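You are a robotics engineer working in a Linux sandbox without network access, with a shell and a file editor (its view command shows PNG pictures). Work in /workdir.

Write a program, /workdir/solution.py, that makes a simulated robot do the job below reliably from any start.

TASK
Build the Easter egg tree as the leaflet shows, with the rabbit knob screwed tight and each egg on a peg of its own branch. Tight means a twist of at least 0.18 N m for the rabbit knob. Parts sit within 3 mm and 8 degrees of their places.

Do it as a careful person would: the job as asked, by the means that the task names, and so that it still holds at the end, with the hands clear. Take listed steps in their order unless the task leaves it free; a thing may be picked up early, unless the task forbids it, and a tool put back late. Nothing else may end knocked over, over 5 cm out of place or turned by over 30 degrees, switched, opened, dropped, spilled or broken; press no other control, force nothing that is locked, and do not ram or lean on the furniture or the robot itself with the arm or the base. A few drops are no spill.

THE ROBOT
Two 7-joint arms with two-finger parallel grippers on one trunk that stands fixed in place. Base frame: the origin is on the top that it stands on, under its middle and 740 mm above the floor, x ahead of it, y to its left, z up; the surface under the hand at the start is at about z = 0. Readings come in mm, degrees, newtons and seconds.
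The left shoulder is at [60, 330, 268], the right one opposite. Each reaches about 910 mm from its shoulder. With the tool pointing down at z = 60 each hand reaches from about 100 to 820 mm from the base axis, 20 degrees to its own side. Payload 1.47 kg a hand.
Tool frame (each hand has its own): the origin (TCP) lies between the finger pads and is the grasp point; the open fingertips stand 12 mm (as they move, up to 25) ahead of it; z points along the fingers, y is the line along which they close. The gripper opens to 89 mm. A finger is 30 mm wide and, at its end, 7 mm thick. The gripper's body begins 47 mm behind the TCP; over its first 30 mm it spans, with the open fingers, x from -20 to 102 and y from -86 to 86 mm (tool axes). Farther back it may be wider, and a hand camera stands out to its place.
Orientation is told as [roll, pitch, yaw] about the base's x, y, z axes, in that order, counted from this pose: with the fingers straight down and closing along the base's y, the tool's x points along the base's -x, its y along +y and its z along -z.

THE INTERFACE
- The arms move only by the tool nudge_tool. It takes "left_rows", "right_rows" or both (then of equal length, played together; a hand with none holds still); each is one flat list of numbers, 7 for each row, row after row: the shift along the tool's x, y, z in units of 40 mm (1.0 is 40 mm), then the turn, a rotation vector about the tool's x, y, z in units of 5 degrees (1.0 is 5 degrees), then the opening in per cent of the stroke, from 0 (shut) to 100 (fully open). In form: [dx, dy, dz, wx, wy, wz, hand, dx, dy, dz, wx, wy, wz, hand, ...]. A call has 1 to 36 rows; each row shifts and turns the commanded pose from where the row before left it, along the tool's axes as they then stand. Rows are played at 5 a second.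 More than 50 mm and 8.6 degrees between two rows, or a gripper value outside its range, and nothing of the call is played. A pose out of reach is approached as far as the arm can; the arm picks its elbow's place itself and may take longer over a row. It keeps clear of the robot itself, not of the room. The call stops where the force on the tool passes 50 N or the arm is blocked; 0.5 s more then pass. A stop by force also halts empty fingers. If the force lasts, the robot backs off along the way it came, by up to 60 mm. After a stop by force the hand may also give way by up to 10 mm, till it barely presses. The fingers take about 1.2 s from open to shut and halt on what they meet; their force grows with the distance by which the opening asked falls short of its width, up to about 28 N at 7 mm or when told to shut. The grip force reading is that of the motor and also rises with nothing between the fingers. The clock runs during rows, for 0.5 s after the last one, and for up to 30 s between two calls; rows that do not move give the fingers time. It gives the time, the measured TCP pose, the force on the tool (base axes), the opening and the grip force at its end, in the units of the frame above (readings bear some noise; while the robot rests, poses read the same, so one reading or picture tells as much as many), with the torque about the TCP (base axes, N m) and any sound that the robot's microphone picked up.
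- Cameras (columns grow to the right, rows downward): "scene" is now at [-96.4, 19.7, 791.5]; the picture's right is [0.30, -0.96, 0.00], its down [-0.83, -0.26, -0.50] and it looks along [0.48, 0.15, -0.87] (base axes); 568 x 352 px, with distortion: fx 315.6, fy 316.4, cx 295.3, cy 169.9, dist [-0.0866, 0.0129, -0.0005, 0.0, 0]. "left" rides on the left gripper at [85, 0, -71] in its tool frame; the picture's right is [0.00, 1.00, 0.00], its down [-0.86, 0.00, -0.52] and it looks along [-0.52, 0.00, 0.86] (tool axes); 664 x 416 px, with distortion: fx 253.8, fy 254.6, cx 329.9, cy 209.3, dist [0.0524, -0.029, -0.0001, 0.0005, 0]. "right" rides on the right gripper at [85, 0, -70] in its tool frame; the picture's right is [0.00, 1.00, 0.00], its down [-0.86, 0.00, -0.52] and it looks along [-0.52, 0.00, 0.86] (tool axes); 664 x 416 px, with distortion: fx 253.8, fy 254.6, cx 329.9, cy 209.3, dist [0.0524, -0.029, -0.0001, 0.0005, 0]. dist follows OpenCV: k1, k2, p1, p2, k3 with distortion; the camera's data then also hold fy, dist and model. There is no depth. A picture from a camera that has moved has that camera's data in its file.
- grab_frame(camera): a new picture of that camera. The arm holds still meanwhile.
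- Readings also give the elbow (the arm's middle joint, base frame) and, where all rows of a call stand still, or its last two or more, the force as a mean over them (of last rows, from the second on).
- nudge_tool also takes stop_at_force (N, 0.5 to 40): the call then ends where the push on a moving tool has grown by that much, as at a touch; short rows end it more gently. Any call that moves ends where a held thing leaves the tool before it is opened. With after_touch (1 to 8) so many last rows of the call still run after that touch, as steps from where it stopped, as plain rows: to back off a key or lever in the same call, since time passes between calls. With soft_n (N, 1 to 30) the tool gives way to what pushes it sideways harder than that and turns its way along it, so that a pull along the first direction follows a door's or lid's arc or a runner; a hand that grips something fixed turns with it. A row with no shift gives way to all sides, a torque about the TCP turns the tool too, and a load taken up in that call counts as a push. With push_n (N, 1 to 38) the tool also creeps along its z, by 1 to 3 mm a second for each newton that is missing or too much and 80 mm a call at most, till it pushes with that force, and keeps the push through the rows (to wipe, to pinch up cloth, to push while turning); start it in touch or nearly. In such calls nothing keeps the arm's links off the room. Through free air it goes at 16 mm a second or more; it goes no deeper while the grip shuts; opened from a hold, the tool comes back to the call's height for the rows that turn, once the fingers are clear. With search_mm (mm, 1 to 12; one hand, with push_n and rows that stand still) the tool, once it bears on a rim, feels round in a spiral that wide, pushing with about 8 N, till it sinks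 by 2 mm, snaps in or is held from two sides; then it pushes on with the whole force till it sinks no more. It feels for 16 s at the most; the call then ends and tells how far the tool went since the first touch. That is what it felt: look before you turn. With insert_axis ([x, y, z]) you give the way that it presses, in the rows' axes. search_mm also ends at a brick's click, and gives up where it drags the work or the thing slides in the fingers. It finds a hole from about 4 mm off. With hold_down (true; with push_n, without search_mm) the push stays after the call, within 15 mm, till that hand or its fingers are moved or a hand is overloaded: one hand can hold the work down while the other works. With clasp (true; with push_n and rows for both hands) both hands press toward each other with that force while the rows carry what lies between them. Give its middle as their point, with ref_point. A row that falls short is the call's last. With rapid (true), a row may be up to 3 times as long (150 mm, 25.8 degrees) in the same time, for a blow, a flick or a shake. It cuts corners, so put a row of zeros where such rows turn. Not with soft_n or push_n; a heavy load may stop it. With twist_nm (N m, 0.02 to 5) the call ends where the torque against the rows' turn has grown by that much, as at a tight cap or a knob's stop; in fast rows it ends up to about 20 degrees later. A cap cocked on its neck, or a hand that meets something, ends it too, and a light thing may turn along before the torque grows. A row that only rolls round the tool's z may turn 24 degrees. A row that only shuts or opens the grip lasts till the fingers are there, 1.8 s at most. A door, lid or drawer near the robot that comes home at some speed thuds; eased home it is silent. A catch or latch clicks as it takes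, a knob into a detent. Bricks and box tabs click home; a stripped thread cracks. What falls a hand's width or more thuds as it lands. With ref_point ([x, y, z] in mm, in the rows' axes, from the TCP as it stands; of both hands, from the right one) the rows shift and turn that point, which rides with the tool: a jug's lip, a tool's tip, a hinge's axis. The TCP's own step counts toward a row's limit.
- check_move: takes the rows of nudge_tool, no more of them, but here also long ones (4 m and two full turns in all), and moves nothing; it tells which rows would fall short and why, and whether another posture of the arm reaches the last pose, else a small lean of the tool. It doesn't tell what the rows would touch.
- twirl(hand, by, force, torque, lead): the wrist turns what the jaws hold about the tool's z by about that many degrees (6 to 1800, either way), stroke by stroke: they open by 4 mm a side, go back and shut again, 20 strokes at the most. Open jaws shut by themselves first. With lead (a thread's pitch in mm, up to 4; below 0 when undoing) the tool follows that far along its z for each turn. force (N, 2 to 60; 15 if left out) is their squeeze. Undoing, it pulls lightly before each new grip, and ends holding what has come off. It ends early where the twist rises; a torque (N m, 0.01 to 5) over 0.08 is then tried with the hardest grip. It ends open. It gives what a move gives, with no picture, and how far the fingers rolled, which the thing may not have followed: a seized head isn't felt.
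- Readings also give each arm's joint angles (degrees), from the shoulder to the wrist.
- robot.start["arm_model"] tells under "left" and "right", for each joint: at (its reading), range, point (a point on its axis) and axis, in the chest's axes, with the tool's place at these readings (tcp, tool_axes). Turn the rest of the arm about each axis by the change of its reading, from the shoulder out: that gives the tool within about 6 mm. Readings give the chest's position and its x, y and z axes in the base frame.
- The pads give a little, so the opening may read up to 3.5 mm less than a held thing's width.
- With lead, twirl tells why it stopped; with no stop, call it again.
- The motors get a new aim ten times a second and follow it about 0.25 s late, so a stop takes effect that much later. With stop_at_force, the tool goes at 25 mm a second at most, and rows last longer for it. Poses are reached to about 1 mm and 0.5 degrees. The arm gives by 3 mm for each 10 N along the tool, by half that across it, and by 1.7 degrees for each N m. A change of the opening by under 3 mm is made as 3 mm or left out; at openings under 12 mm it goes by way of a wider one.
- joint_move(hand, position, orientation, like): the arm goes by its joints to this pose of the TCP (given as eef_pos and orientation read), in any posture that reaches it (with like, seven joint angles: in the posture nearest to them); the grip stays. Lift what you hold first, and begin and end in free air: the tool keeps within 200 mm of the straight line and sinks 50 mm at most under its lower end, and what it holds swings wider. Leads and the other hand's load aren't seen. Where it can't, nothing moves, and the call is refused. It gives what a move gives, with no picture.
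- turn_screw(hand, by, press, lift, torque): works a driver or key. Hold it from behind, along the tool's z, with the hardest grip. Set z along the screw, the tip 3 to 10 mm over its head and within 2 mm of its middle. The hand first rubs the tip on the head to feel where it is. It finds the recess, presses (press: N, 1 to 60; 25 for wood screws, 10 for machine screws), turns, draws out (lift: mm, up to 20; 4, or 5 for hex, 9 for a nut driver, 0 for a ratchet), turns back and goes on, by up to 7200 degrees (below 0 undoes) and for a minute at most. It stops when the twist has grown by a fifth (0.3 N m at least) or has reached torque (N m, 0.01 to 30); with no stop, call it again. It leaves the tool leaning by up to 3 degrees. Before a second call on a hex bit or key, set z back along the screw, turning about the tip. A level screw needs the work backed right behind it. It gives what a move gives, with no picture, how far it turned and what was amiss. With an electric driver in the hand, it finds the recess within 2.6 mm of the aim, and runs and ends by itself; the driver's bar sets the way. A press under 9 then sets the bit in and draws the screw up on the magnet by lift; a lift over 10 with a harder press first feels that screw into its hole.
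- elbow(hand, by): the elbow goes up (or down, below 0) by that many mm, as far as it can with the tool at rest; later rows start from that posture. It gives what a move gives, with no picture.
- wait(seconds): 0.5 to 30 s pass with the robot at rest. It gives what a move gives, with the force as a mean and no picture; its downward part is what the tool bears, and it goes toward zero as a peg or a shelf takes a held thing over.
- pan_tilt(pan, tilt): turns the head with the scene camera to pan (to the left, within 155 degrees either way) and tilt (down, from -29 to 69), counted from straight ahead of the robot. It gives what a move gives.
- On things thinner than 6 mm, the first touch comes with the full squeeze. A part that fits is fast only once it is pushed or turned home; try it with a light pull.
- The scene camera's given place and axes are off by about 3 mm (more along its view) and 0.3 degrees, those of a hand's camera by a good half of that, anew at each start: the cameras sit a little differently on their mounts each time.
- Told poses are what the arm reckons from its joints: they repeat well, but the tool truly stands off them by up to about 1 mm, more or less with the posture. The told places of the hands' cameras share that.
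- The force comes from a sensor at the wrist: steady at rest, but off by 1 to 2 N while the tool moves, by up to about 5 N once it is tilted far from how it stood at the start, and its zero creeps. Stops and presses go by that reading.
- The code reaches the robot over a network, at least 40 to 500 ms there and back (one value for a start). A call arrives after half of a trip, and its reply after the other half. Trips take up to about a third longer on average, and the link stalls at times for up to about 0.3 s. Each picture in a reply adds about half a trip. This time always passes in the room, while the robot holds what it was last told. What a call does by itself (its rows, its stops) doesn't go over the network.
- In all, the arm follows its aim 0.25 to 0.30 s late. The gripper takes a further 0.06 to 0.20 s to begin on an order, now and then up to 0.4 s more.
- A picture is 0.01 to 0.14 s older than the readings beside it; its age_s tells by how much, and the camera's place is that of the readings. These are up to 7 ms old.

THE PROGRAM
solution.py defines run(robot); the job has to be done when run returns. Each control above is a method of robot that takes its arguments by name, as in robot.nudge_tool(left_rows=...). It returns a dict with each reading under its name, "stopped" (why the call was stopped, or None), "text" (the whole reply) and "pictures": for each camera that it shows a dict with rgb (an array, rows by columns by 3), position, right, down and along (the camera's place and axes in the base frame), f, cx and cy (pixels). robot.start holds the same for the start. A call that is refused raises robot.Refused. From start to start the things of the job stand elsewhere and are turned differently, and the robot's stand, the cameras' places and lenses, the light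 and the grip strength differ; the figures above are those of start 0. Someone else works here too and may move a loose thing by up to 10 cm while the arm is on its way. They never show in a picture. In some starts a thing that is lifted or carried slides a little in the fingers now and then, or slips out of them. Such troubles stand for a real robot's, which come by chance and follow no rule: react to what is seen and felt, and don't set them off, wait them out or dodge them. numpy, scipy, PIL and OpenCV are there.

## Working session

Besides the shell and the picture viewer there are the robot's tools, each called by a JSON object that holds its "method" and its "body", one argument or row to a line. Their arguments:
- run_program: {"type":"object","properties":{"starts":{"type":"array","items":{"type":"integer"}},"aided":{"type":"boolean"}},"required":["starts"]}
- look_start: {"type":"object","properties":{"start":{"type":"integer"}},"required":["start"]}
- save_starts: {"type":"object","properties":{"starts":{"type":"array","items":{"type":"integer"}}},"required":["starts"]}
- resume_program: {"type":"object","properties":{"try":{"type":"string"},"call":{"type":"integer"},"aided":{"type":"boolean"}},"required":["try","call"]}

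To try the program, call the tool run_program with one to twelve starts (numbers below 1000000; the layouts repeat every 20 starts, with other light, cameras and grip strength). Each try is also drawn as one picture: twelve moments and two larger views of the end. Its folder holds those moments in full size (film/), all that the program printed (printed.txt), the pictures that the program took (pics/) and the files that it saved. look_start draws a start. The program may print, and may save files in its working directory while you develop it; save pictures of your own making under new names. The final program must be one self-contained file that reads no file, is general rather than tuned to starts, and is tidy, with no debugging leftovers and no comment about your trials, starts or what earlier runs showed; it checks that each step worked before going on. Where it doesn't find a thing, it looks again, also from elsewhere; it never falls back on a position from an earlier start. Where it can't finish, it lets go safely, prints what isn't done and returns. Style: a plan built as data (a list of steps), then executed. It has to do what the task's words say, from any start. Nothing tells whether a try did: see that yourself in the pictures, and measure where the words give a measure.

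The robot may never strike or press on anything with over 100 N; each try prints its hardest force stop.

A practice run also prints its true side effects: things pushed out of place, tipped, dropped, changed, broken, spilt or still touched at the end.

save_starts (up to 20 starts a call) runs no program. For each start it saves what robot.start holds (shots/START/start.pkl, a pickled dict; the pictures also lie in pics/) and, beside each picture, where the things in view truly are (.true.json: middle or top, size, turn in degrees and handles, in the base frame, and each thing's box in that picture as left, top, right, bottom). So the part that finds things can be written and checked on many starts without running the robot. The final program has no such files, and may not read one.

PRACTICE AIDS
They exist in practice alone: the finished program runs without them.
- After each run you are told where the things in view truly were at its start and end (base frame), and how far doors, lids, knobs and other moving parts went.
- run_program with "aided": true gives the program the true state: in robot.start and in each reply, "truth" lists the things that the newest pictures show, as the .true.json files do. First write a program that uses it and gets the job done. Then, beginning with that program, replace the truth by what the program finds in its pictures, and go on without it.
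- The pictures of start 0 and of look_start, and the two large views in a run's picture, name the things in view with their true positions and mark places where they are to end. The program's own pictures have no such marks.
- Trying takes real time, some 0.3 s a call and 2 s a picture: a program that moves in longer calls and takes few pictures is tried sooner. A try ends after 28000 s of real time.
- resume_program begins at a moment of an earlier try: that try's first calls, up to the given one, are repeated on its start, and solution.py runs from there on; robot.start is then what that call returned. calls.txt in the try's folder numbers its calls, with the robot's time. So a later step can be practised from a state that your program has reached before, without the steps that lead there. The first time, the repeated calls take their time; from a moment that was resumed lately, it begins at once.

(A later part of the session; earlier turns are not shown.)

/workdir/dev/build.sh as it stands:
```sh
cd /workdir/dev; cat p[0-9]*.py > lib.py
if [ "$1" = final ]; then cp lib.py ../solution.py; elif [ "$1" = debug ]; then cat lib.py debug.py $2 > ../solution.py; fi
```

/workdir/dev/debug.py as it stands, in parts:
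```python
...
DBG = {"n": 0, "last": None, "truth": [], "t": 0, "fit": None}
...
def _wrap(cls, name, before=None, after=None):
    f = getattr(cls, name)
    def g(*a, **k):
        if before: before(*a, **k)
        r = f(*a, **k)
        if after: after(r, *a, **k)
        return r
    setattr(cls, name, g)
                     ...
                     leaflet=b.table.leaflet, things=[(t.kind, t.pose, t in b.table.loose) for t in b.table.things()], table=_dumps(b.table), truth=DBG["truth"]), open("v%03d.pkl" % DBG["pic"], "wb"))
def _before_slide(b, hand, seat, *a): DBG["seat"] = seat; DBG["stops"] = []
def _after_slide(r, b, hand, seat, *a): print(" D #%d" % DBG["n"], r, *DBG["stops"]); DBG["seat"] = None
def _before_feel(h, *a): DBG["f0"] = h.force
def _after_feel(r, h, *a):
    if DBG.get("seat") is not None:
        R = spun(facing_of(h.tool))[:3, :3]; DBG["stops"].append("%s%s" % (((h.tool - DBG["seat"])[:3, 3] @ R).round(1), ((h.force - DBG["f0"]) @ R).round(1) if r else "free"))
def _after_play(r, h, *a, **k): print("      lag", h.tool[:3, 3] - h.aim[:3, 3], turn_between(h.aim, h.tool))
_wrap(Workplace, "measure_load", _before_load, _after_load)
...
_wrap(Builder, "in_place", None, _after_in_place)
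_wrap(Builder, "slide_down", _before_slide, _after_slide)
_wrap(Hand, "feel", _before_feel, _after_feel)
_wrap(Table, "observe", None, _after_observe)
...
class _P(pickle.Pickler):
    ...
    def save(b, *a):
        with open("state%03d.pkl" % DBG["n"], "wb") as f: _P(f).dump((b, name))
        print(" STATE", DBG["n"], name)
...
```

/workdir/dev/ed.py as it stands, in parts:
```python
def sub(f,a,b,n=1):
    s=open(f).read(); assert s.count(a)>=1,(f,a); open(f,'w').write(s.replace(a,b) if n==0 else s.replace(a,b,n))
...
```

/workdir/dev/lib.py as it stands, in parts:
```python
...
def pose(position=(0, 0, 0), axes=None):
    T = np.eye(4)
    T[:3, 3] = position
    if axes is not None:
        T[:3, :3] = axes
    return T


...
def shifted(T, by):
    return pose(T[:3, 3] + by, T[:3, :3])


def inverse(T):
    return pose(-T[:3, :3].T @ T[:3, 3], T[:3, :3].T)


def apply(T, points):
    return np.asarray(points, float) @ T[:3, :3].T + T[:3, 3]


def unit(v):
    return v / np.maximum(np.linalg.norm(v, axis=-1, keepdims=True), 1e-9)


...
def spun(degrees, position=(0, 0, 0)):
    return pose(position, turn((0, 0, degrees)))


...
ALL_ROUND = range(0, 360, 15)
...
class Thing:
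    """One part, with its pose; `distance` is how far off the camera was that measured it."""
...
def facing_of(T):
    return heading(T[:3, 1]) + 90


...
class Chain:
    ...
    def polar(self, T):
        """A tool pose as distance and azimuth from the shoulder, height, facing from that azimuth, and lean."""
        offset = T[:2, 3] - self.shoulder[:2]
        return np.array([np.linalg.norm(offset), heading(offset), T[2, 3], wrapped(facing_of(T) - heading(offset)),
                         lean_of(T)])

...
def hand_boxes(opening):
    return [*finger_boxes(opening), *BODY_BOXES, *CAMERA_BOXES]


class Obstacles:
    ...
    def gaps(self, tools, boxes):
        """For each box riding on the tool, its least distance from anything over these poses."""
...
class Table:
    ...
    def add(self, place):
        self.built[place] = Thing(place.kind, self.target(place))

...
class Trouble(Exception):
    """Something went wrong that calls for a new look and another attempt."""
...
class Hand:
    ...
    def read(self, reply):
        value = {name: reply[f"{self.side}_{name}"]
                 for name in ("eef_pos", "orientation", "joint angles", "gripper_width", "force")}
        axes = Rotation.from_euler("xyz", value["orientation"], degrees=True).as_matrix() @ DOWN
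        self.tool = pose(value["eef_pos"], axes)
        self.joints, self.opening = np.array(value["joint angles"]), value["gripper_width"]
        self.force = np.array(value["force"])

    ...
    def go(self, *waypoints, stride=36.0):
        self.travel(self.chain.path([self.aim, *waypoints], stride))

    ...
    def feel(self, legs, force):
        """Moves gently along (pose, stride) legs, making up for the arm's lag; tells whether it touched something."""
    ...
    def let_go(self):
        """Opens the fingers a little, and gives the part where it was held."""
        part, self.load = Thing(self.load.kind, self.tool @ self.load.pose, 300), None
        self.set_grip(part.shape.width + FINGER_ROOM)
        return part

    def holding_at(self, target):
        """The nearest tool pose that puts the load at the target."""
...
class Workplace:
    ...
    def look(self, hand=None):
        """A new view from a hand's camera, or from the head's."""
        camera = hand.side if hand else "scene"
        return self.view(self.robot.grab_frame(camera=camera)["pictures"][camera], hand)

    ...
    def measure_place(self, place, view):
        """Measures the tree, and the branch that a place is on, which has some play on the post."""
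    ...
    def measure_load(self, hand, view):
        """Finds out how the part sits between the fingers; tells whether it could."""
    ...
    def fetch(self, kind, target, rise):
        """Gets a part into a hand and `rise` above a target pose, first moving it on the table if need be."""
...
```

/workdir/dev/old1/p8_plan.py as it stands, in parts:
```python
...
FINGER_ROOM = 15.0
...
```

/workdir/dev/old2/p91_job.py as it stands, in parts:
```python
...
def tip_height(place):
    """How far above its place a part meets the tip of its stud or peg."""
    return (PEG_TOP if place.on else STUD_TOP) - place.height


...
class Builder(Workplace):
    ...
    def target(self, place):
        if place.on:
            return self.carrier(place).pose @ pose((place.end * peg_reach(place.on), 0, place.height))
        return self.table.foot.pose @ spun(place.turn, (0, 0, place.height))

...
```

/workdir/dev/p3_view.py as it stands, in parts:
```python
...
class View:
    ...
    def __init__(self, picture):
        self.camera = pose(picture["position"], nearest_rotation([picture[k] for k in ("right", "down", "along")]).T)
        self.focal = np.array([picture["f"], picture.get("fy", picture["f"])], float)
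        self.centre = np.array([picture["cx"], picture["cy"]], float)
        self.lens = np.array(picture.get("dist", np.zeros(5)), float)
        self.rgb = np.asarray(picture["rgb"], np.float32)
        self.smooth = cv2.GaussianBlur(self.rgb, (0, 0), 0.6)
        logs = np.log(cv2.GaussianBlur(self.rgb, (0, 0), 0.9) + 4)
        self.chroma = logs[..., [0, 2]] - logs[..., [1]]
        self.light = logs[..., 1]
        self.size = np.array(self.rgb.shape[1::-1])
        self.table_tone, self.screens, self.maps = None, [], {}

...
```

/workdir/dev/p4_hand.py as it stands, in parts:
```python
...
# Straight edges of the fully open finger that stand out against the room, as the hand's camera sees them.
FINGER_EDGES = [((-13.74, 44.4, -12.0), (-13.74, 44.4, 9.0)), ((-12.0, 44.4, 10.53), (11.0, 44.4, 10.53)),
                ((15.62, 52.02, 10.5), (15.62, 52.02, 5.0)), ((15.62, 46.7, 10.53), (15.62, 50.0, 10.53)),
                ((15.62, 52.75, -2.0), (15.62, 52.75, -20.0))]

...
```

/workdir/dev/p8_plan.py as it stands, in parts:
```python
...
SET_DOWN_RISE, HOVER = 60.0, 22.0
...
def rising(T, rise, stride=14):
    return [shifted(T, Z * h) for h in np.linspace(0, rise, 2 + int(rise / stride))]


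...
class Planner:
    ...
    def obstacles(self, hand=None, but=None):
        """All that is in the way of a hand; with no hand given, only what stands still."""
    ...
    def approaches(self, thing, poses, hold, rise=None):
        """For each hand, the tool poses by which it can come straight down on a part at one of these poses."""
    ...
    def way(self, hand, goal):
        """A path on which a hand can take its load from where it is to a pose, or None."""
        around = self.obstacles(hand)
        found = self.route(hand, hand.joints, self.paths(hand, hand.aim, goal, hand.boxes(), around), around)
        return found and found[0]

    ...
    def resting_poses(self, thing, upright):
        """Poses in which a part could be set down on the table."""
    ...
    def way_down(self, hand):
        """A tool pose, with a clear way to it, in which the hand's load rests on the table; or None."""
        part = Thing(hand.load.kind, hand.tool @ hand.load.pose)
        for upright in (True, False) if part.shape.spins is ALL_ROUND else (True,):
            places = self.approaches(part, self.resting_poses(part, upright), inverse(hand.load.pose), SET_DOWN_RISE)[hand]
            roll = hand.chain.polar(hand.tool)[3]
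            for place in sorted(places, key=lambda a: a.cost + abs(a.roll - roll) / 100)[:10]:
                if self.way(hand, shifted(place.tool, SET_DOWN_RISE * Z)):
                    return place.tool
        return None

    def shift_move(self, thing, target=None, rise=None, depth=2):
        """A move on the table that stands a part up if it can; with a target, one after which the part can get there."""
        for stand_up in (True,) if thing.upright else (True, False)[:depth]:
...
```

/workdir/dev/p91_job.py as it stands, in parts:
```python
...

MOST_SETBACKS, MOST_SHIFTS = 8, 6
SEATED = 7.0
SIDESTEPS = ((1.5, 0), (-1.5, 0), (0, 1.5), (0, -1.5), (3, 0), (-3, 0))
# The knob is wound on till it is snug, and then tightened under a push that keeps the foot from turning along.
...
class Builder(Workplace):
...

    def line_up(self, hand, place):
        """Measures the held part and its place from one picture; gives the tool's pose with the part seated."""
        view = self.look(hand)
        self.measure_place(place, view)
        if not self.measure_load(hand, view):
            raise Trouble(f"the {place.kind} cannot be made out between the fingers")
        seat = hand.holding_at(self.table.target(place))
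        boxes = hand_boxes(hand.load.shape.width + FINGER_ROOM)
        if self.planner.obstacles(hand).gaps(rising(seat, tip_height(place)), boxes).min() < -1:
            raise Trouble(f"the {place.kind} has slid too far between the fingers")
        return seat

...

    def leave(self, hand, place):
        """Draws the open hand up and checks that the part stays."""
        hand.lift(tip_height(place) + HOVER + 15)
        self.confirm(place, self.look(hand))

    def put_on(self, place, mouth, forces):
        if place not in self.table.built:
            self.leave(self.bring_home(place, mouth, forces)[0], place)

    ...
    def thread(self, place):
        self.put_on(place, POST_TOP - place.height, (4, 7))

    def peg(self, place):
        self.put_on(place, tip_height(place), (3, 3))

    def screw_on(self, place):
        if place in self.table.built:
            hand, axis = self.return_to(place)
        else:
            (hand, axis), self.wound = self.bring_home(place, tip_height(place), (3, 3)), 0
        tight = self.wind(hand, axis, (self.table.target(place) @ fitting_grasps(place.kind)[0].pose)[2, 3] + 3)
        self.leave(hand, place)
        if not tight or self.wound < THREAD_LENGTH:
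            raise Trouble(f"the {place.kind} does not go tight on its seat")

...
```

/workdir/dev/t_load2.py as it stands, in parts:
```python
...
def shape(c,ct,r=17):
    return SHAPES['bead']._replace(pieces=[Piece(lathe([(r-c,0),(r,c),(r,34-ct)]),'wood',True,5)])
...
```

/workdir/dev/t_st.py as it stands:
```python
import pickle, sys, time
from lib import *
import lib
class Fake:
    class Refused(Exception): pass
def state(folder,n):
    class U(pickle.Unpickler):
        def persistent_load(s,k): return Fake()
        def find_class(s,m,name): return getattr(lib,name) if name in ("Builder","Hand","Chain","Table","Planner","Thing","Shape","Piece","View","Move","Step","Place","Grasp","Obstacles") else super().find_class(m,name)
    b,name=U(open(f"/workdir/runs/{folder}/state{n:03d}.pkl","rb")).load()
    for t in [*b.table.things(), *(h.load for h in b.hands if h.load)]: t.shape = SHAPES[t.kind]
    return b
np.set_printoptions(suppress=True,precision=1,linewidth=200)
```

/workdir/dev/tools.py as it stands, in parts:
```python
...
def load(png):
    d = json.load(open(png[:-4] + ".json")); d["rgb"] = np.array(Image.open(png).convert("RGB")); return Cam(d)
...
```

```bash
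cd /workdir/dev; mkdir -p old5; cp p*.py old5/; cat ed.py; cat > /tmp/e.py <<'E'
from ed import *
sub('p3_view.py','self.centre = np.array([picture["cx"], picture["cy"]], float)','self.centre = np.array([picture["cx"], picture["cy"]], float) - 0.5')
sub('p4_hand.py','''FINGER_EDGES = [((-13.74, 44.4, -12.0), (-13.74, 44.4, 9.0)), ((-12.0, 44.4, 10.53), (11.0, 44.4, 10.53)),
                ((15.62, 52.02, 10.5), (15.62, 52.02, 5.0)), ((15.62, 46.7, 10.53), (15.62, 50.0, 10.53)),
                ((15.62, 52.75, -2.0), (15.62, 52.75, -20.0))]''','''FINGER_EDGES = [((-13.94, 44.4, -12.1), (-13.94, 44.4, 8.9)), ((-12.2, 44.4, 10.43), (10.8, 44.4, 10.43)),
                ((15.42, 52.02, 10.4), (15.42, 52.02, 4.9)), ((15.42, 46.7, 10.43), (15.42, 50.0, 10.43)),
                ((15.42, 52.75, -2.1), (15.42, 52.75, -20.1))]''')
s=open('p91_job.py').read()
a=s.index('    def line_up(self');b=s.index('    def leave(self')
s=s[:a]+'''    def line_up(self, hand, place, aside):
        """Measures the held part and its place from one picture and takes the part to just above the tip.

        Gives the tool's pose with the part seated.
        """
        view, tip = self.look(hand), tip_height(place)
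        self.measure_place(place, view)
        if not self.measure_load(hand, view):
            raise Trouble(f"the {place.kind} cannot be made out between the fingers")
        seat = hand.holding_at(self.table.target(place))
        boxes = hand_boxes(hand.load.shape.width + FINGER_ROOM)
        if self.planner.obstacles(hand).gaps(rising(seat, tip), boxes).min() < -1:
            raise Trouble(f"the {place.kind} has slid too far between the fingers")
        hand.go(shifted(seat, aside + (tip + HOVER - 4) * Z), stride=8)
        hand.feel([(shifted(seat, aside + (tip + 5) * Z), 4)] * 2, 4)
        return seat

    def slide_down(self, hand, seat, mouth, force):
        """Lowers the part, slowly at the mouth of its hole; gives the height at which it stops and the push on it."""
        legs = [(mouth + 2, 3), (max(mouth - 7, 4), 0.8), (4, 5), (-0.5, 1.1)]
        free, height = hand.force, hand.tool[2, 3] - seat[2, 3]
        hand.feel([(shifted(seat, h * Z), stride) for h, stride in legs if h < height], force)
        return hand.tool[2, 3] - seat[2, 3], (hand.force - free) * (1, 1, 0)

    def bring_home(self, place, mouth, force):
        """Fetches a part, lowers it onto its post or peg and lets go; gives the hand and where it held the part.

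        Where the part catches, the hand gives way to the push or else tries a step aside. A branch that is held far
        from its hole tilts between the fingers each time, so it is pressed less and measured anew sooner.
        """
        tip = tip_height(place)
        hand = self.fetch(place.kind, self.table.target(place), tip + HOVER)
        force, patience = (3, 2) if abs(hand.load.pose[0, 3]) > LONG_LEVER else (force, 6)
        sidesteps = itertools.cycle(apply(spun(facing_of(hand.tool)), SIDESTEPS))
        aside = next(sidesteps)
        for _ in range(MOST_CATCHES // patience):
            seat = self.line_up(hand, place, aside)
            for _ in range(patience):
                height, push = self.slide_down(hand, shifted(seat, aside), mouth, force)
                if height < SEATED:
                    self.table.add(place)
                    return hand, hand.let_go().pose
                yielding = (hand.tool - seat)[:3, 3] * (1, 1, 0) + unit(push) * min(1.2, np.linalg.norm(push))
                aside = yielding if np.linalg.norm(push) > 0.8 else next(sidesteps)
                hand.go(shifted(hand.aim, 3 * Z), shifted(seat, aside + (height + 4) * Z), stride=3)
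            hand.go(shifted(seat, (tip + HOVER) * Z), stride=15)
        raise Trouble(f"the {place.kind} does not go down to its place")

'''+s[b:]
open('p91_job.py','w').write(s)
sub('p91_job.py','''MOST_SETBACKS, MOST_SHIFTS = 8, 6
SEATED = 7.0
SIDESTEPS = ((1.5, 0), (-1.5, 0), (0, 1.5), (0, -1.5), (3, 0), (-3, 0))''','''MOST_SETBACKS, MOST_SHIFTS, MOST_CATCHES = 8, 6, 12
SEATED, LONG_LEVER = 7.0, 50.0
# Where a hole is tried over its post or peg, one after the other; x points toward the hand's camera.
SIDESTEPS = [(x - 0.4, y, 0) for x, y in ((0, 0), (-1.3, 0), (1.3, 0), (0, -1.3), (0, 1.3), (-2.6, 0), (2.6, 0))]''')
sub('p91_job.py','''    def put_on(self, place, mouth, forces):
        if place not in self.table.built:
            self.leave(self.bring_home(place, mouth, forces)[0], place)''','''    def put_on(self, place, mouth, force):
        if place not in self.table.built:
            self.leave(self.bring_home(place, mouth, force)[0], place)''')
sub('p91_job.py','POST_TOP - place.height, (4, 7))','POST_TOP - place.height, 6)')
sub('p91_job.py','self.put_on(place, tip_height(place), (3, 3))','self.put_on(place, tip_height(place), 3)')
sub('p91_job.py','self.bring_home(place, tip_height(place), (3, 3))','self.bring_home(place, tip_height(place), 3)')
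sub('p8_plan.py','''        """A tool pose, with a clear way to it, in which the hand's load rests on the table; or None."""
        part = Thing(hand.load.kind, hand.tool @ hand.load.pose)
        for upright in (True, False) if part.shape.spins is ALL_ROUND else (True,):
            places = self.approaches(part, self.resting_poses(part, upright), inverse(hand.load.pose), SET_DOWN_RISE)[hand]
            roll = hand.chain.polar(hand.tool)[3]
            for place in sorted(places, key=lambda a: a.cost + abs(a.roll - roll) / 100)[:10]:
                if self.way(hand, shifted(place.tool, SET_DOWN_RISE * Z)):
                    return place.tool
        return None''','''        """A tool pose, with a clear way to it, in which the hand's load rests on the table; or None.

        If the load has slid, the fingertips may have to meet the table a little before it does.
        """
        part, roll = Thing(hand.load.kind, hand.tool @ hand.load.pose), hand.chain.polar(hand.tool)[3]
        for spare, upright in itertools.product((0, 12), (True, False) if part.shape.spins is ALL_ROUND else (True,)):
            poses = [shifted(T, spare * Z) for T in self.resting_poses(part, upright)]
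            places = self.approaches(part, poses, inverse(hand.load.pose), SET_DOWN_RISE)[hand]
            for place in sorted(places, key=lambda a: a.cost + abs(a.roll - roll) / 100)[:10]:
                if self.way(hand, shifted(place.tool, (SET_DOWN_RISE - spare) * Z)):
                    return shifted(place.tool, -spare * Z)
        return None''')
sub('debug.py','''def _before_slide(b, hand, seat, *a): DBG["seat"] = seat; DBG["stops"] = []
def _after_slide(r, b, hand, seat, *a): print(" D #%d" % DBG["n"], r, *DBG["stops"]); DBG["seat"] = None
def _before_feel(h, *a): DBG["f0"] = h.force
def _after_feel(r, h, *a):
    if DBG.get("seat") is not None:
        R = spun(facing_of(h.tool))[:3, :3]; DBG["stops"].append("%s%s" % (((h.tool - DBG["seat"])[:3, 3] @ R).round(1), ((h.force - DBG["f0"]) @ R).round(1) if r else "free"))
''','''def _after_line_up(r, *a): DBG["seat"] = r
def _after_slide(r, b, h, *a):
    R = spun(facing_of(h.tool))[:3, :3]; print(" D #%d" % DBG["n"], "home" if r[0] < SEATED else "CATCH", ((h.tool - DBG["seat"])[:3, 3] @ R).round(1), (r[1] @ R).round(1)[:2] if DBG["touch"] else "free")
def _after_feel(r, h, *a): DBG["touch"] = r
''')
sub('debug.py','''_wrap(Builder, "slide_down", _before_slide, _after_slide)
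_wrap(Hand, "feel", _before_feel, _after_feel)''','''_wrap(Builder, "slide_down", None, _after_slide)
_wrap(Builder, "line_up", None, _after_line_up)
_wrap(Hand, "feel", None, _after_feel)''')
E
PYTHONPATH=. python3 /tmp/e.py; sh build.sh; cat > /tmp/t.py <<'E'
from t_st import *
b=state('023_start22',85);h=b.move.hand;t=time.time();print(b.planner.way_down(h),time.time()-t)
E
PYTHONPATH=. python3 /tmp/t.py; sh res.sh 023_start22 85; grep STATE ../runs/023_start22/log.txt | head -8; sed -n 80,90p ../runs/023_start22/calls.txt | cut -c1-100
```

```text
def sub(f,a,b,n=1):
    s=open(f).read(); assert s.count(a)>=1,(f,a); open(f,'w').write(s.replace(a,b) if n==0 else s.replace(a,b,n))
def between(f,a,b,new):
    s=open(f).read(); i=s.index(a); j=s.index(b,i) if b else len(s); open(f,'w').write(s[:i]+new+s[j:])
 STATE 7 site_foot
 STATE 7 make_room
 STATE 20 thread
 STATE 38 thread
 STATE 56 thread
 STATE 85 recover
 STATE 86 recover
 STATE 87 recover
80 192.4 s nudge_tool
81 193.7 s nudge_tool
82 195.0 s nudge_tool
83 196.3 s nudge_tool
84 198.0 s nudge_tool
85 198.2 s grab_frame
86 203.3 s grab_frame
87 204.8 s grab_frame
88 206.2 s grab_frame
89 207.7 s grab_frame
90 209.1 s grab_frameTraceback (most recent call last):
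  File "/tmp/t.py", line 1, in <module>
    from t_st import *
  File "/workdir/dev/t_st.py", line 2, in <module>
    from lib import *
  File "/workdir/dev/lib.py", line 14, in <module>
    import cv2
ModuleNotFoundError: No module named 'cv2'
```

```bash
cd /workdir/dev; PYTHONPATH=.:$PYTHONPATH python3 /tmp/t.py
```

```text
[[   0.9   -0.3    0.1  399. ]
 [  -0.3   -0.9   -0.  -235.1]
 [   0.1    0.    -1.    26.2]
 [   0.     0.     0.     1. ]] 0.14193272590637207
```

{"method": "resume_program", "body": {
  "try": "023_start22",
  "call": 85,
  "aided": true
}}

```text
start 22: the program crashed; ended at 209 s after 2 calls; force stops 1, the hardest at 55 N; side effects: tree foot is still touched; tree branch is still touched; tree branch does not stay where it was left; picture: runs/025_start22/film.png
truly, at the start (base frame, mm): egg tree foot middle [329.0, 10.0, 105.0], turned -90.0 degrees; longest branch middle [280.0, 266.0, 13.0], turned -2.0 degrees; wooden bead middle [186.0, 76.0, 17.0], turned -134.0 degrees; pink peg egg middle [410.0, -136.0, 25.0], turned 0.0 degrees; pink peg egg middle [329.0, -325.0, 25.0], turned 124.0 degrees; long branch middle [436.0, 422.0, 13.0], turned -4.0 degrees; wooden bead middle [121.0, -211.0, 17.0], turned 147.0 degrees; blue peg egg middle [445.0, -309.0, 25.0], turned -88.0 degrees; blue peg egg middle [181.0, -316.0, 25.0], turned -95.0 degrees; short branch middle [312.0, 163.0, 13.0], turned 9.0 degrees; wooden bead middle [266.0, -393.0, 17.0], turned 71.0 degrees; yellow peg egg middle [521.0, -259.0, 25.0], turned -37.0 degrees; yellow peg egg middle [220.0, -39.0, 25.0], turned 15.0 degrees; shortest branch middle [212.0, 419.0, 13.0], turned 95.0 degrees; purple peg egg middle [606.0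, -315.0, 25.0], turned -154.0 degrees; purple peg egg middle [129.0, -93.0, 25.0], turned -162.0 degrees
truly, at the end (base frame, mm): egg tree foot middle [312.0, -243.0, 105.0], turned -111.0 degrees; longest branch middle [312.0, -243.0, 53.0], turned 67.0 degrees; wooden bead middle [312.0, -242.0, 71.0], turned -143.0 degrees; pink peg egg middle [427.0, -156.0, 25.0], turned 66.0 degrees; pink peg egg middle [312.0, -364.0, 25.0], turned 113.0 degrees; long branch middle [312.0, -243.0, 144.0], turned -21.0 degrees; wooden bead middle [121.0, -211.0, 17.0], turned 147.0 degrees; blue peg egg middle [445.0, -309.0, 25.0], turned -88.0 degrees; blue peg egg middle [181.0, -316.0, 25.0], turned -95.0 degrees; short branch middle [312.0, 163.0, 13.0], turned 9.0 degrees; wooden bead middle [266.0, -393.0, 17.0], turned 71.0 degrees; yellow peg egg middle [521.0, -259.0, 25.0], turned -37.0 degrees; yellow peg egg middle [220.0, -39.0, 25.0], turned 15.0 degrees; shortest branch middle [212.0, 419.0, 13.0], turned 95.0 degrees; purple peg egg middle [606.0, -315.0, 25.0], turned -154.0 degrees; purple peg egg middle [129.0, -93.0, 25.0], turned -162.0 degrees

0 steps done; t=209 cpu=2
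Traceback (most recent call last):
  File "solution.py", line 2150, in run
    with contextlib.redirect_stdout(f): _run(_Spy(robot))
                                        ~~~~^^^^^^^^^^^^^
  File "solution.py", line 2157, in _run
    print("Not done:", [describe(s) for s in _resume(robot, FROM[0], FROM[1]).carry_out()])
                                             ~~~~~~~^^^^^^^^^^^^^^^^^^^^^^^^^
  File "solution.py", line 2141, in _resume
    if name == "recover": b.recover(next(s for s in b.plan if s not in b.done))
                          ~~~~~~~~~^^^^^^^^^^^^^^^^^^^^^^^^^^^^^^^^^^^^^^^^^^^^
  File "solution.py", line 2063, in g
    r = f(*a, **k)
  File "solution.py", line 1988, in recover
    self.set_aside(hand)
    ~~~~~~~~~~~~~~^^^^^^
  File "solution.py", line 1747, in set_aside
    self.set_down(hand, place)
    ~~~~~~~~~~~~~^^^^^^^^^^^^^
  File "solution.py", line 1712, in set_down
    self.drive(hand, shifted(place, SET_DOWN_RISE * Z))
    ~~~~~~~~~~^^^^^^^^^^^^^^^^^^^^^^^^^^^^^^^^^^^^^^^^^
  File "solution.py", line 1636, in drive
    hand.travel(path)
    ~~~~~~~~~~~^^^^^^
  File "solution.py", line 1082, in travel
    raise Trouble(f"the {self.side} hand did not arrive: {stopped or 'out of reach'}")
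<run_path>.Trouble: the left hand did not arrive: stopped in row 14 (left hand): the force on the tool passed its limit at 55 N (the readings are from after the stop); the commanded pose is now the measured one
```

```bash
cd /workdir/dev; cut -c1-260 ../runs/025_start22/log.txt; ls ../runs; tail -5 ../runs/025_start22/calls.txt; cat > /tmp/t.py <<'E'
from t_st import *
b=state('023_start22',85);h=b.move.hand;P=b.planner.way_down(h)
print(h.tool[:3,3],h.aim[:3,3],(h.tool@h.load.pose)[:3,3],b.table.foot.pose[:3,3])
path=b.planner.way(h,shifted(P,60*Z));ob=b.planner.obstacles(h)
print(ob.gaps([h.aim],h.boxes()))
for T in path: print(T[:3,3],(T@h.load.pose)[:3,3],ob.gaps([T],h.boxes()).min().round(1))
E
PYTHONPATH=.:$PYTHONPATH python3 /tmp/t.py
```

```text
 STATE 85 recover
  #86 picture left
   seen rabbit knob 182.5 -114.2
  #87 t=209 nudge l n=16  p=[379.7, -271.1, 95.0] o=[2.4, 6.5, 159.4] F=[0.0, 2.0, 4.7] M=[0.08, 0.23, -0.05] w=18.0 q=[46, 48, 25, 75, -25, 56, 55] stops so far: 1, the hardest at 55 N | stopped in row 14 (left hand): the force on the tool passed its limit at
* #87 stops so far: 1, the hardest at 55 N | stopped in row 14 (left hand): the force on the tool passed its limit at 55 N (the readings are from after the stop); the commanded pose is now the measured one
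      lag [  5.69 -10.98   1.3 ] [-1.8   1.73 -1.09]
003_start13
004_start0
005_start0
006_start0
007_start0
008_start0
009_start0
010_start0
011_start0
012_start0
013_start0
014_start0
015_start1
015_start2
015_start3
016_start3
017_start8
018_start3
019_start3
020_start0
020_start8
021_start21
021_start22
021_start23
021_start24
021_start28
021_start31
023_start22
023_start25
023_start26
023_start27
023_start29
023_start30
025_start22
83 201.3 s nudge_tool
84 203.0 s nudge_tool
85 203.2 s grab_frame
86 203.4 s grab_frame
87 209.1 s nudge_tool
[406.    9.2 258.1] [404.7   9.1 257.9] [329.7   9.  242.2] [331.9   8.5   0. ]
[30. 30. 30. 30. 30. 30. 30. 30. 30. 30. 30. 30. 30. 30. 30.]
[404.7   9.1 257.9] [328.5   9.  241.7] 30.0
[404.7   9.1 257.9] [328.5   9.1 241.7] 30.0
[409.9 -19.4 247.7] [334.  -16.1 230.2] 23.5
[413.4 -48.7 237.4] [338.  -42.1 218.7] 30.0
[415.4 -78.6 227.2] [340.6 -68.7 207.2] 30.0
[ 415.6 -109.1  216.9] [341.7 -96.  195.7] 30.0
[ 414.1 -140.   206.7] [ 341.2 -123.9  184.2] 30.0
[ 410.9 -171.4  196.5] [ 339.1 -152.2  172.7] 30.0
[ 405.8 -203.2  186.2] [ 335.4 -180.9  161.3] 30.0
[ 399.  -235.1  176. ] [ 330.  -209.9  149.8] 30.0
[ 399.  -235.1  146.1] [ 330.  -209.9  119.9] 30.0
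[ 399.  -235.1  116.1] [ 330.  -209.9   89.9] 30.0
[ 399.  -235.1   86.2] [ 330. -210.   60.] 30.0
[ 399.  -235.1   86.2] [ 330. -210.   60.] 30.0
```

View /workdir/runs/025_start22/film.png

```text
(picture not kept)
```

```bash
cd /workdir/dev; ls ../runs/025_start22/pics | tail; python3 - <<'E'
from PIL import Image
import glob,pickle
a=sorted(glob.glob('/workdir/runs/025_start22/pics/*left.png'))[-1];b=sorted(glob.glob('/workdir/runs/023_start22/pics/08[4-7]_left.png'))[0];print(a,b)
im=Image.new('RGB',(1328,416));im.paste(Image.open(a).rotate(180),(0,0));im.paste(Image.open(b).rotate(180),(664,0));im.save('/workdir/pics/z.png')
for r in ('025','023'):
    for t in pickle.load(open(f'/workdir/runs/{r}_start22/v086.pkl','rb'))['truth']: print(r,t['name'],t['centre'],t['tilt'])
E
```

```text
112_left.json
112_left.png
113_left.json
113_left.pngTraceback (most recent call last):
  File "<stdin>", line 3, in <module>
IndexError: list index out of range
```

View /workdir/pics/z.png

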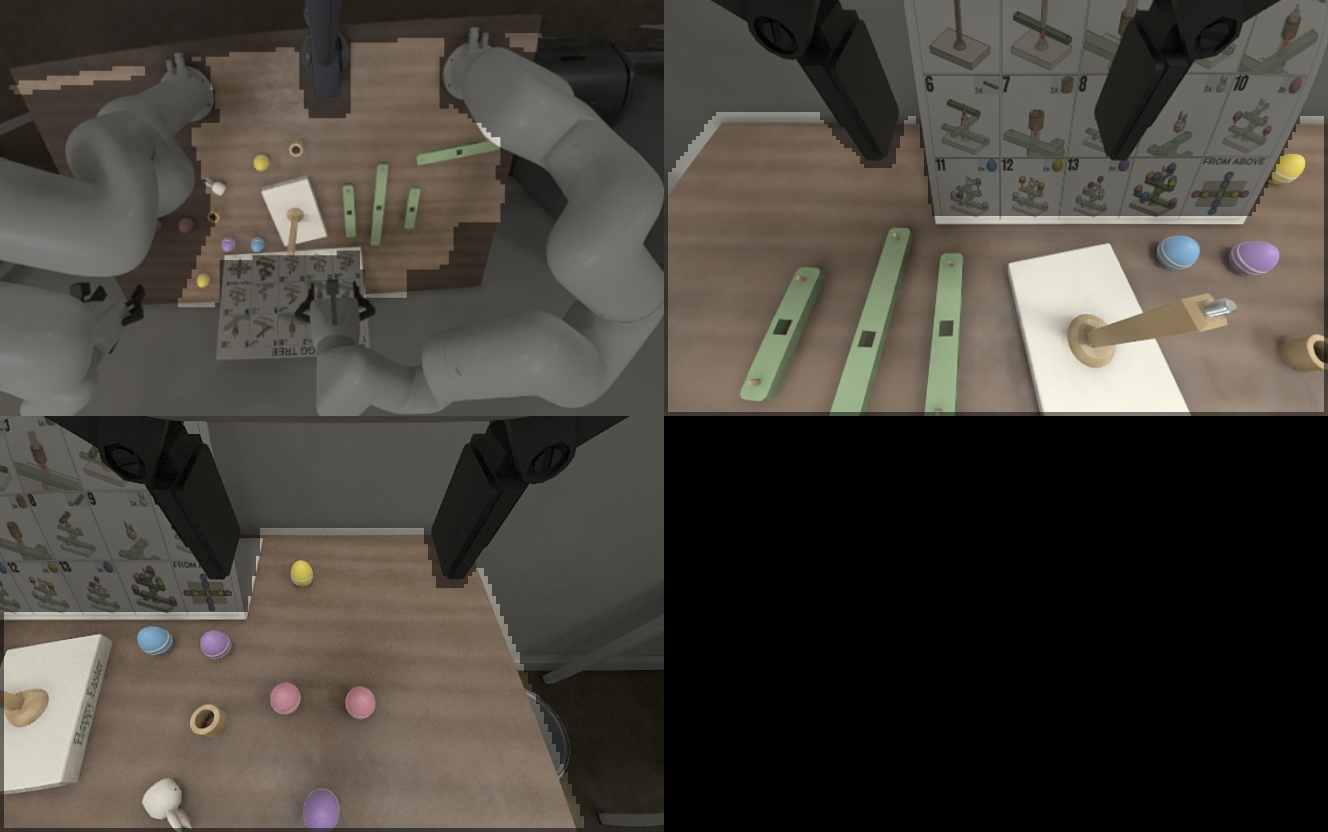

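```bash
cd /workdir/dev; ls ../runs/023_start22/pics | tail -30 | tr '\n' ' '; python3 - <<'E'
from PIL import Image
import glob,pickle
a=sorted(glob.glob('/workdir/runs/025_start22/pics/*left.png'))[-1];b='/workdir/runs/023_start22/d085_load.jpg'
im=Image.new('RGB',(1328,416));im.paste(Image.open(a).rotate(180),(0,0));im.paste(Image.open(b).resize((664,416)),(664,0));im.save('/workdir/pics/z.png')
for r in ('025','023'):
    d=pickle.load(open(f'/workdir/runs/{r}_start22/v086.pkl','rb'))
    for t in d['truth']: print(r,t['name'],t['centre'],t['tilt'])
import json;print(json.load(open(a[:-4]+'.json'))['position'],d['camera'][:3,3])
E
diff <(cut -d' ' -f1-2 ../runs/023_start22/calls.txt) <(cut -d' ' -f1-2 ../runs/025_start22/calls.txt) | head -8; paste ../runs/023_start22/calls.txt ../runs/025_start22/calls.txt | sed -n 64,88p
```

```text
051_right.json 051_right.png 058_right.json 058_right.png 065_right.json 065_right.png 075_right.json 075_right.png 081_left.json 081_left.png 088_left.json 088_left.png 109_left.json 109_left.png 110_left.json 110_left.png 112_left.json 112_left.png 113_left.json 113_left.png 114_left.json 114_left.png 115_left.json 115_left.png 116_left.json 116_left.png 117_left.json 117_left.png 118_left.json 118_left.png 025 egg tree foot [330.0, 8.0, 105.0] 0
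025 longest branch [330.0, 8.0, 53.0] 0
025 wooden bead [330.0, 9.0, 71.0] 0
025 pink peg egg [410.0, -136.0, 25.0] 0
025 pink peg egg [329.0, -325.0, 25.0] 0
025 long branch [331.0, 8.0, 160.0] 4
025 wooden bead [121.0, -211.0, 17.0] 0
025 blue peg egg [445.0, -309.0, 25.0] 0
025 blue peg egg [181.0, -316.0, 25.0] 0
025 short branch [312.0, 163.0, 13.0] 0
025 wooden bead [266.0, -393.0, 17.0] 0
025 yellow peg egg [521.0, -259.0, 25.0] 0
025 yellow peg egg [220.0, -39.0, 25.0] 0
025 shortest branch [212.0, 419.0, 13.0] 0
025 purple peg egg [606.0, -315.0, 25.0] 0
025 purple peg egg [129.0, -93.0, 25.0] 0
023 egg tree foot [331.0, 8.0, 105.0] 0
023 longest branch [331.0, 8.0, 53.0] 0
023 wooden bead [331.0, 9.0, 71.0] 0
023 pink peg egg [410.0, -136.0, 25.0] 0
023 pink peg egg [329.0, -325.0, 25.0] 0
023 long branch [331.0, 9.0, 255.0] 8
023 wooden bead [121.0, -211.0, 17.0] 0
023 blue peg egg [445.0, -309.0, 25.0] 0
023 blue peg egg [181.0, -316.0, 25.0] 0
023 short branch [312.0, 163.0, 13.0] 0
023 wooden bead [266.0, -393.0, 17.0] 0
023 yellow peg egg [521.0, -259.0, 25.0] 0
023 yellow peg egg [220.0, -39.0, 25.0] 0
023 shortest branch [212.0, 419.0, 13.0] 0
023 purple peg egg [606.0, -315.0, 25.0] 0
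023 purple peg egg [129.0, -93.0, 25.0] 0
[491.6, 9.1, 238.9] [490.57313884   9.46806737 328.12751033]
23,98c23,87
< 23 58.1
< 24 61.6
< 25 61.8
< 26 64.0
< 27 66.9
< 28 68.7
< 29 70.4
64 161.2 s nudge_tool	64 162.6 s nudge_tool
65 162.9 s nudge_tool	65 164.2 s nudge_tool
66 167.6 s nudge_tool	66 169.0 s nudge_tool
67 167.8 s grab_frame	67 169.2 s grab_frame
68 169.1 s nudge_tool	68 170.5 s nudge_tool
69 170.8 s nudge_tool	69 172.2 s nudge_tool
70 174.4 s nudge_tool	70 180.1 s nudge_tool
71 175.9 s nudge_tool	71 181.6 s nudge_tool
72 178.3 s nudge_tool	72 184.1 s nudge_tool
73 179.6 s nudge_tool	73 185.4 s nudge_tool
74 181.6 s nudge_tool	74 187.3 s nudge_tool
75 183.2 s nudge_tool	75 188.9 s nudge_tool
76 185.7 s nudge_tool	76 191.2 s nudge_tool
77 187.2 s nudge_tool	77 192.7 s nudge_tool
78 189.8 s nudge_tool	78 194.7 s nudge_tool
79 191.1 s nudge_tool	79 196.0 s nudge_tool
80 192.4 s nudge_tool	80 197.3 s nudge_tool
81 193.7 s nudge_tool	81 198.6 s nudge_tool
82 195.0 s nudge_tool	82 199.9 s nudge_tool
83 196.3 s nudge_tool	83 201.3 s nudge_tool
84 198.0 s nudge_tool	84 203.0 s nudge_tool
85 198.2 s grab_frame	85 203.2 s grab_frame
86 203.3 s grab_frame	86 203.4 s grab_frame
87 204.8 s grab_frame	87 209.1 s nudge_tool
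88 206.2 s grab_frame	
```

View /workdir/pics/z.png

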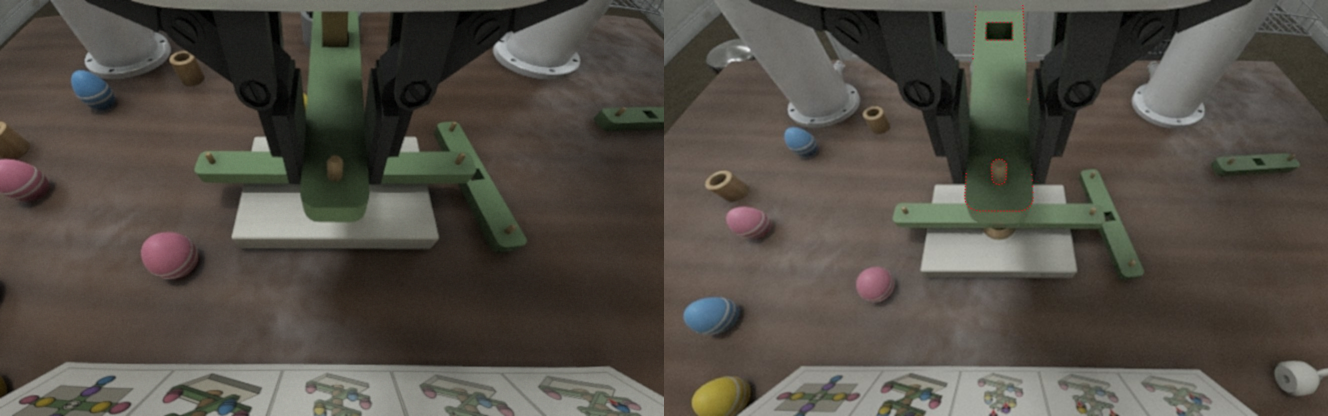

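```bash
cd /workdir/dev; sh build.sh debug; rm -rf ../runs/025_start22; python3 -c "import ast;ast.parse(open('../solution.py').read())"; df -h /workdir | tail -1
```

```text
/dev/vda        252G  2.3G   79G   3% /
```

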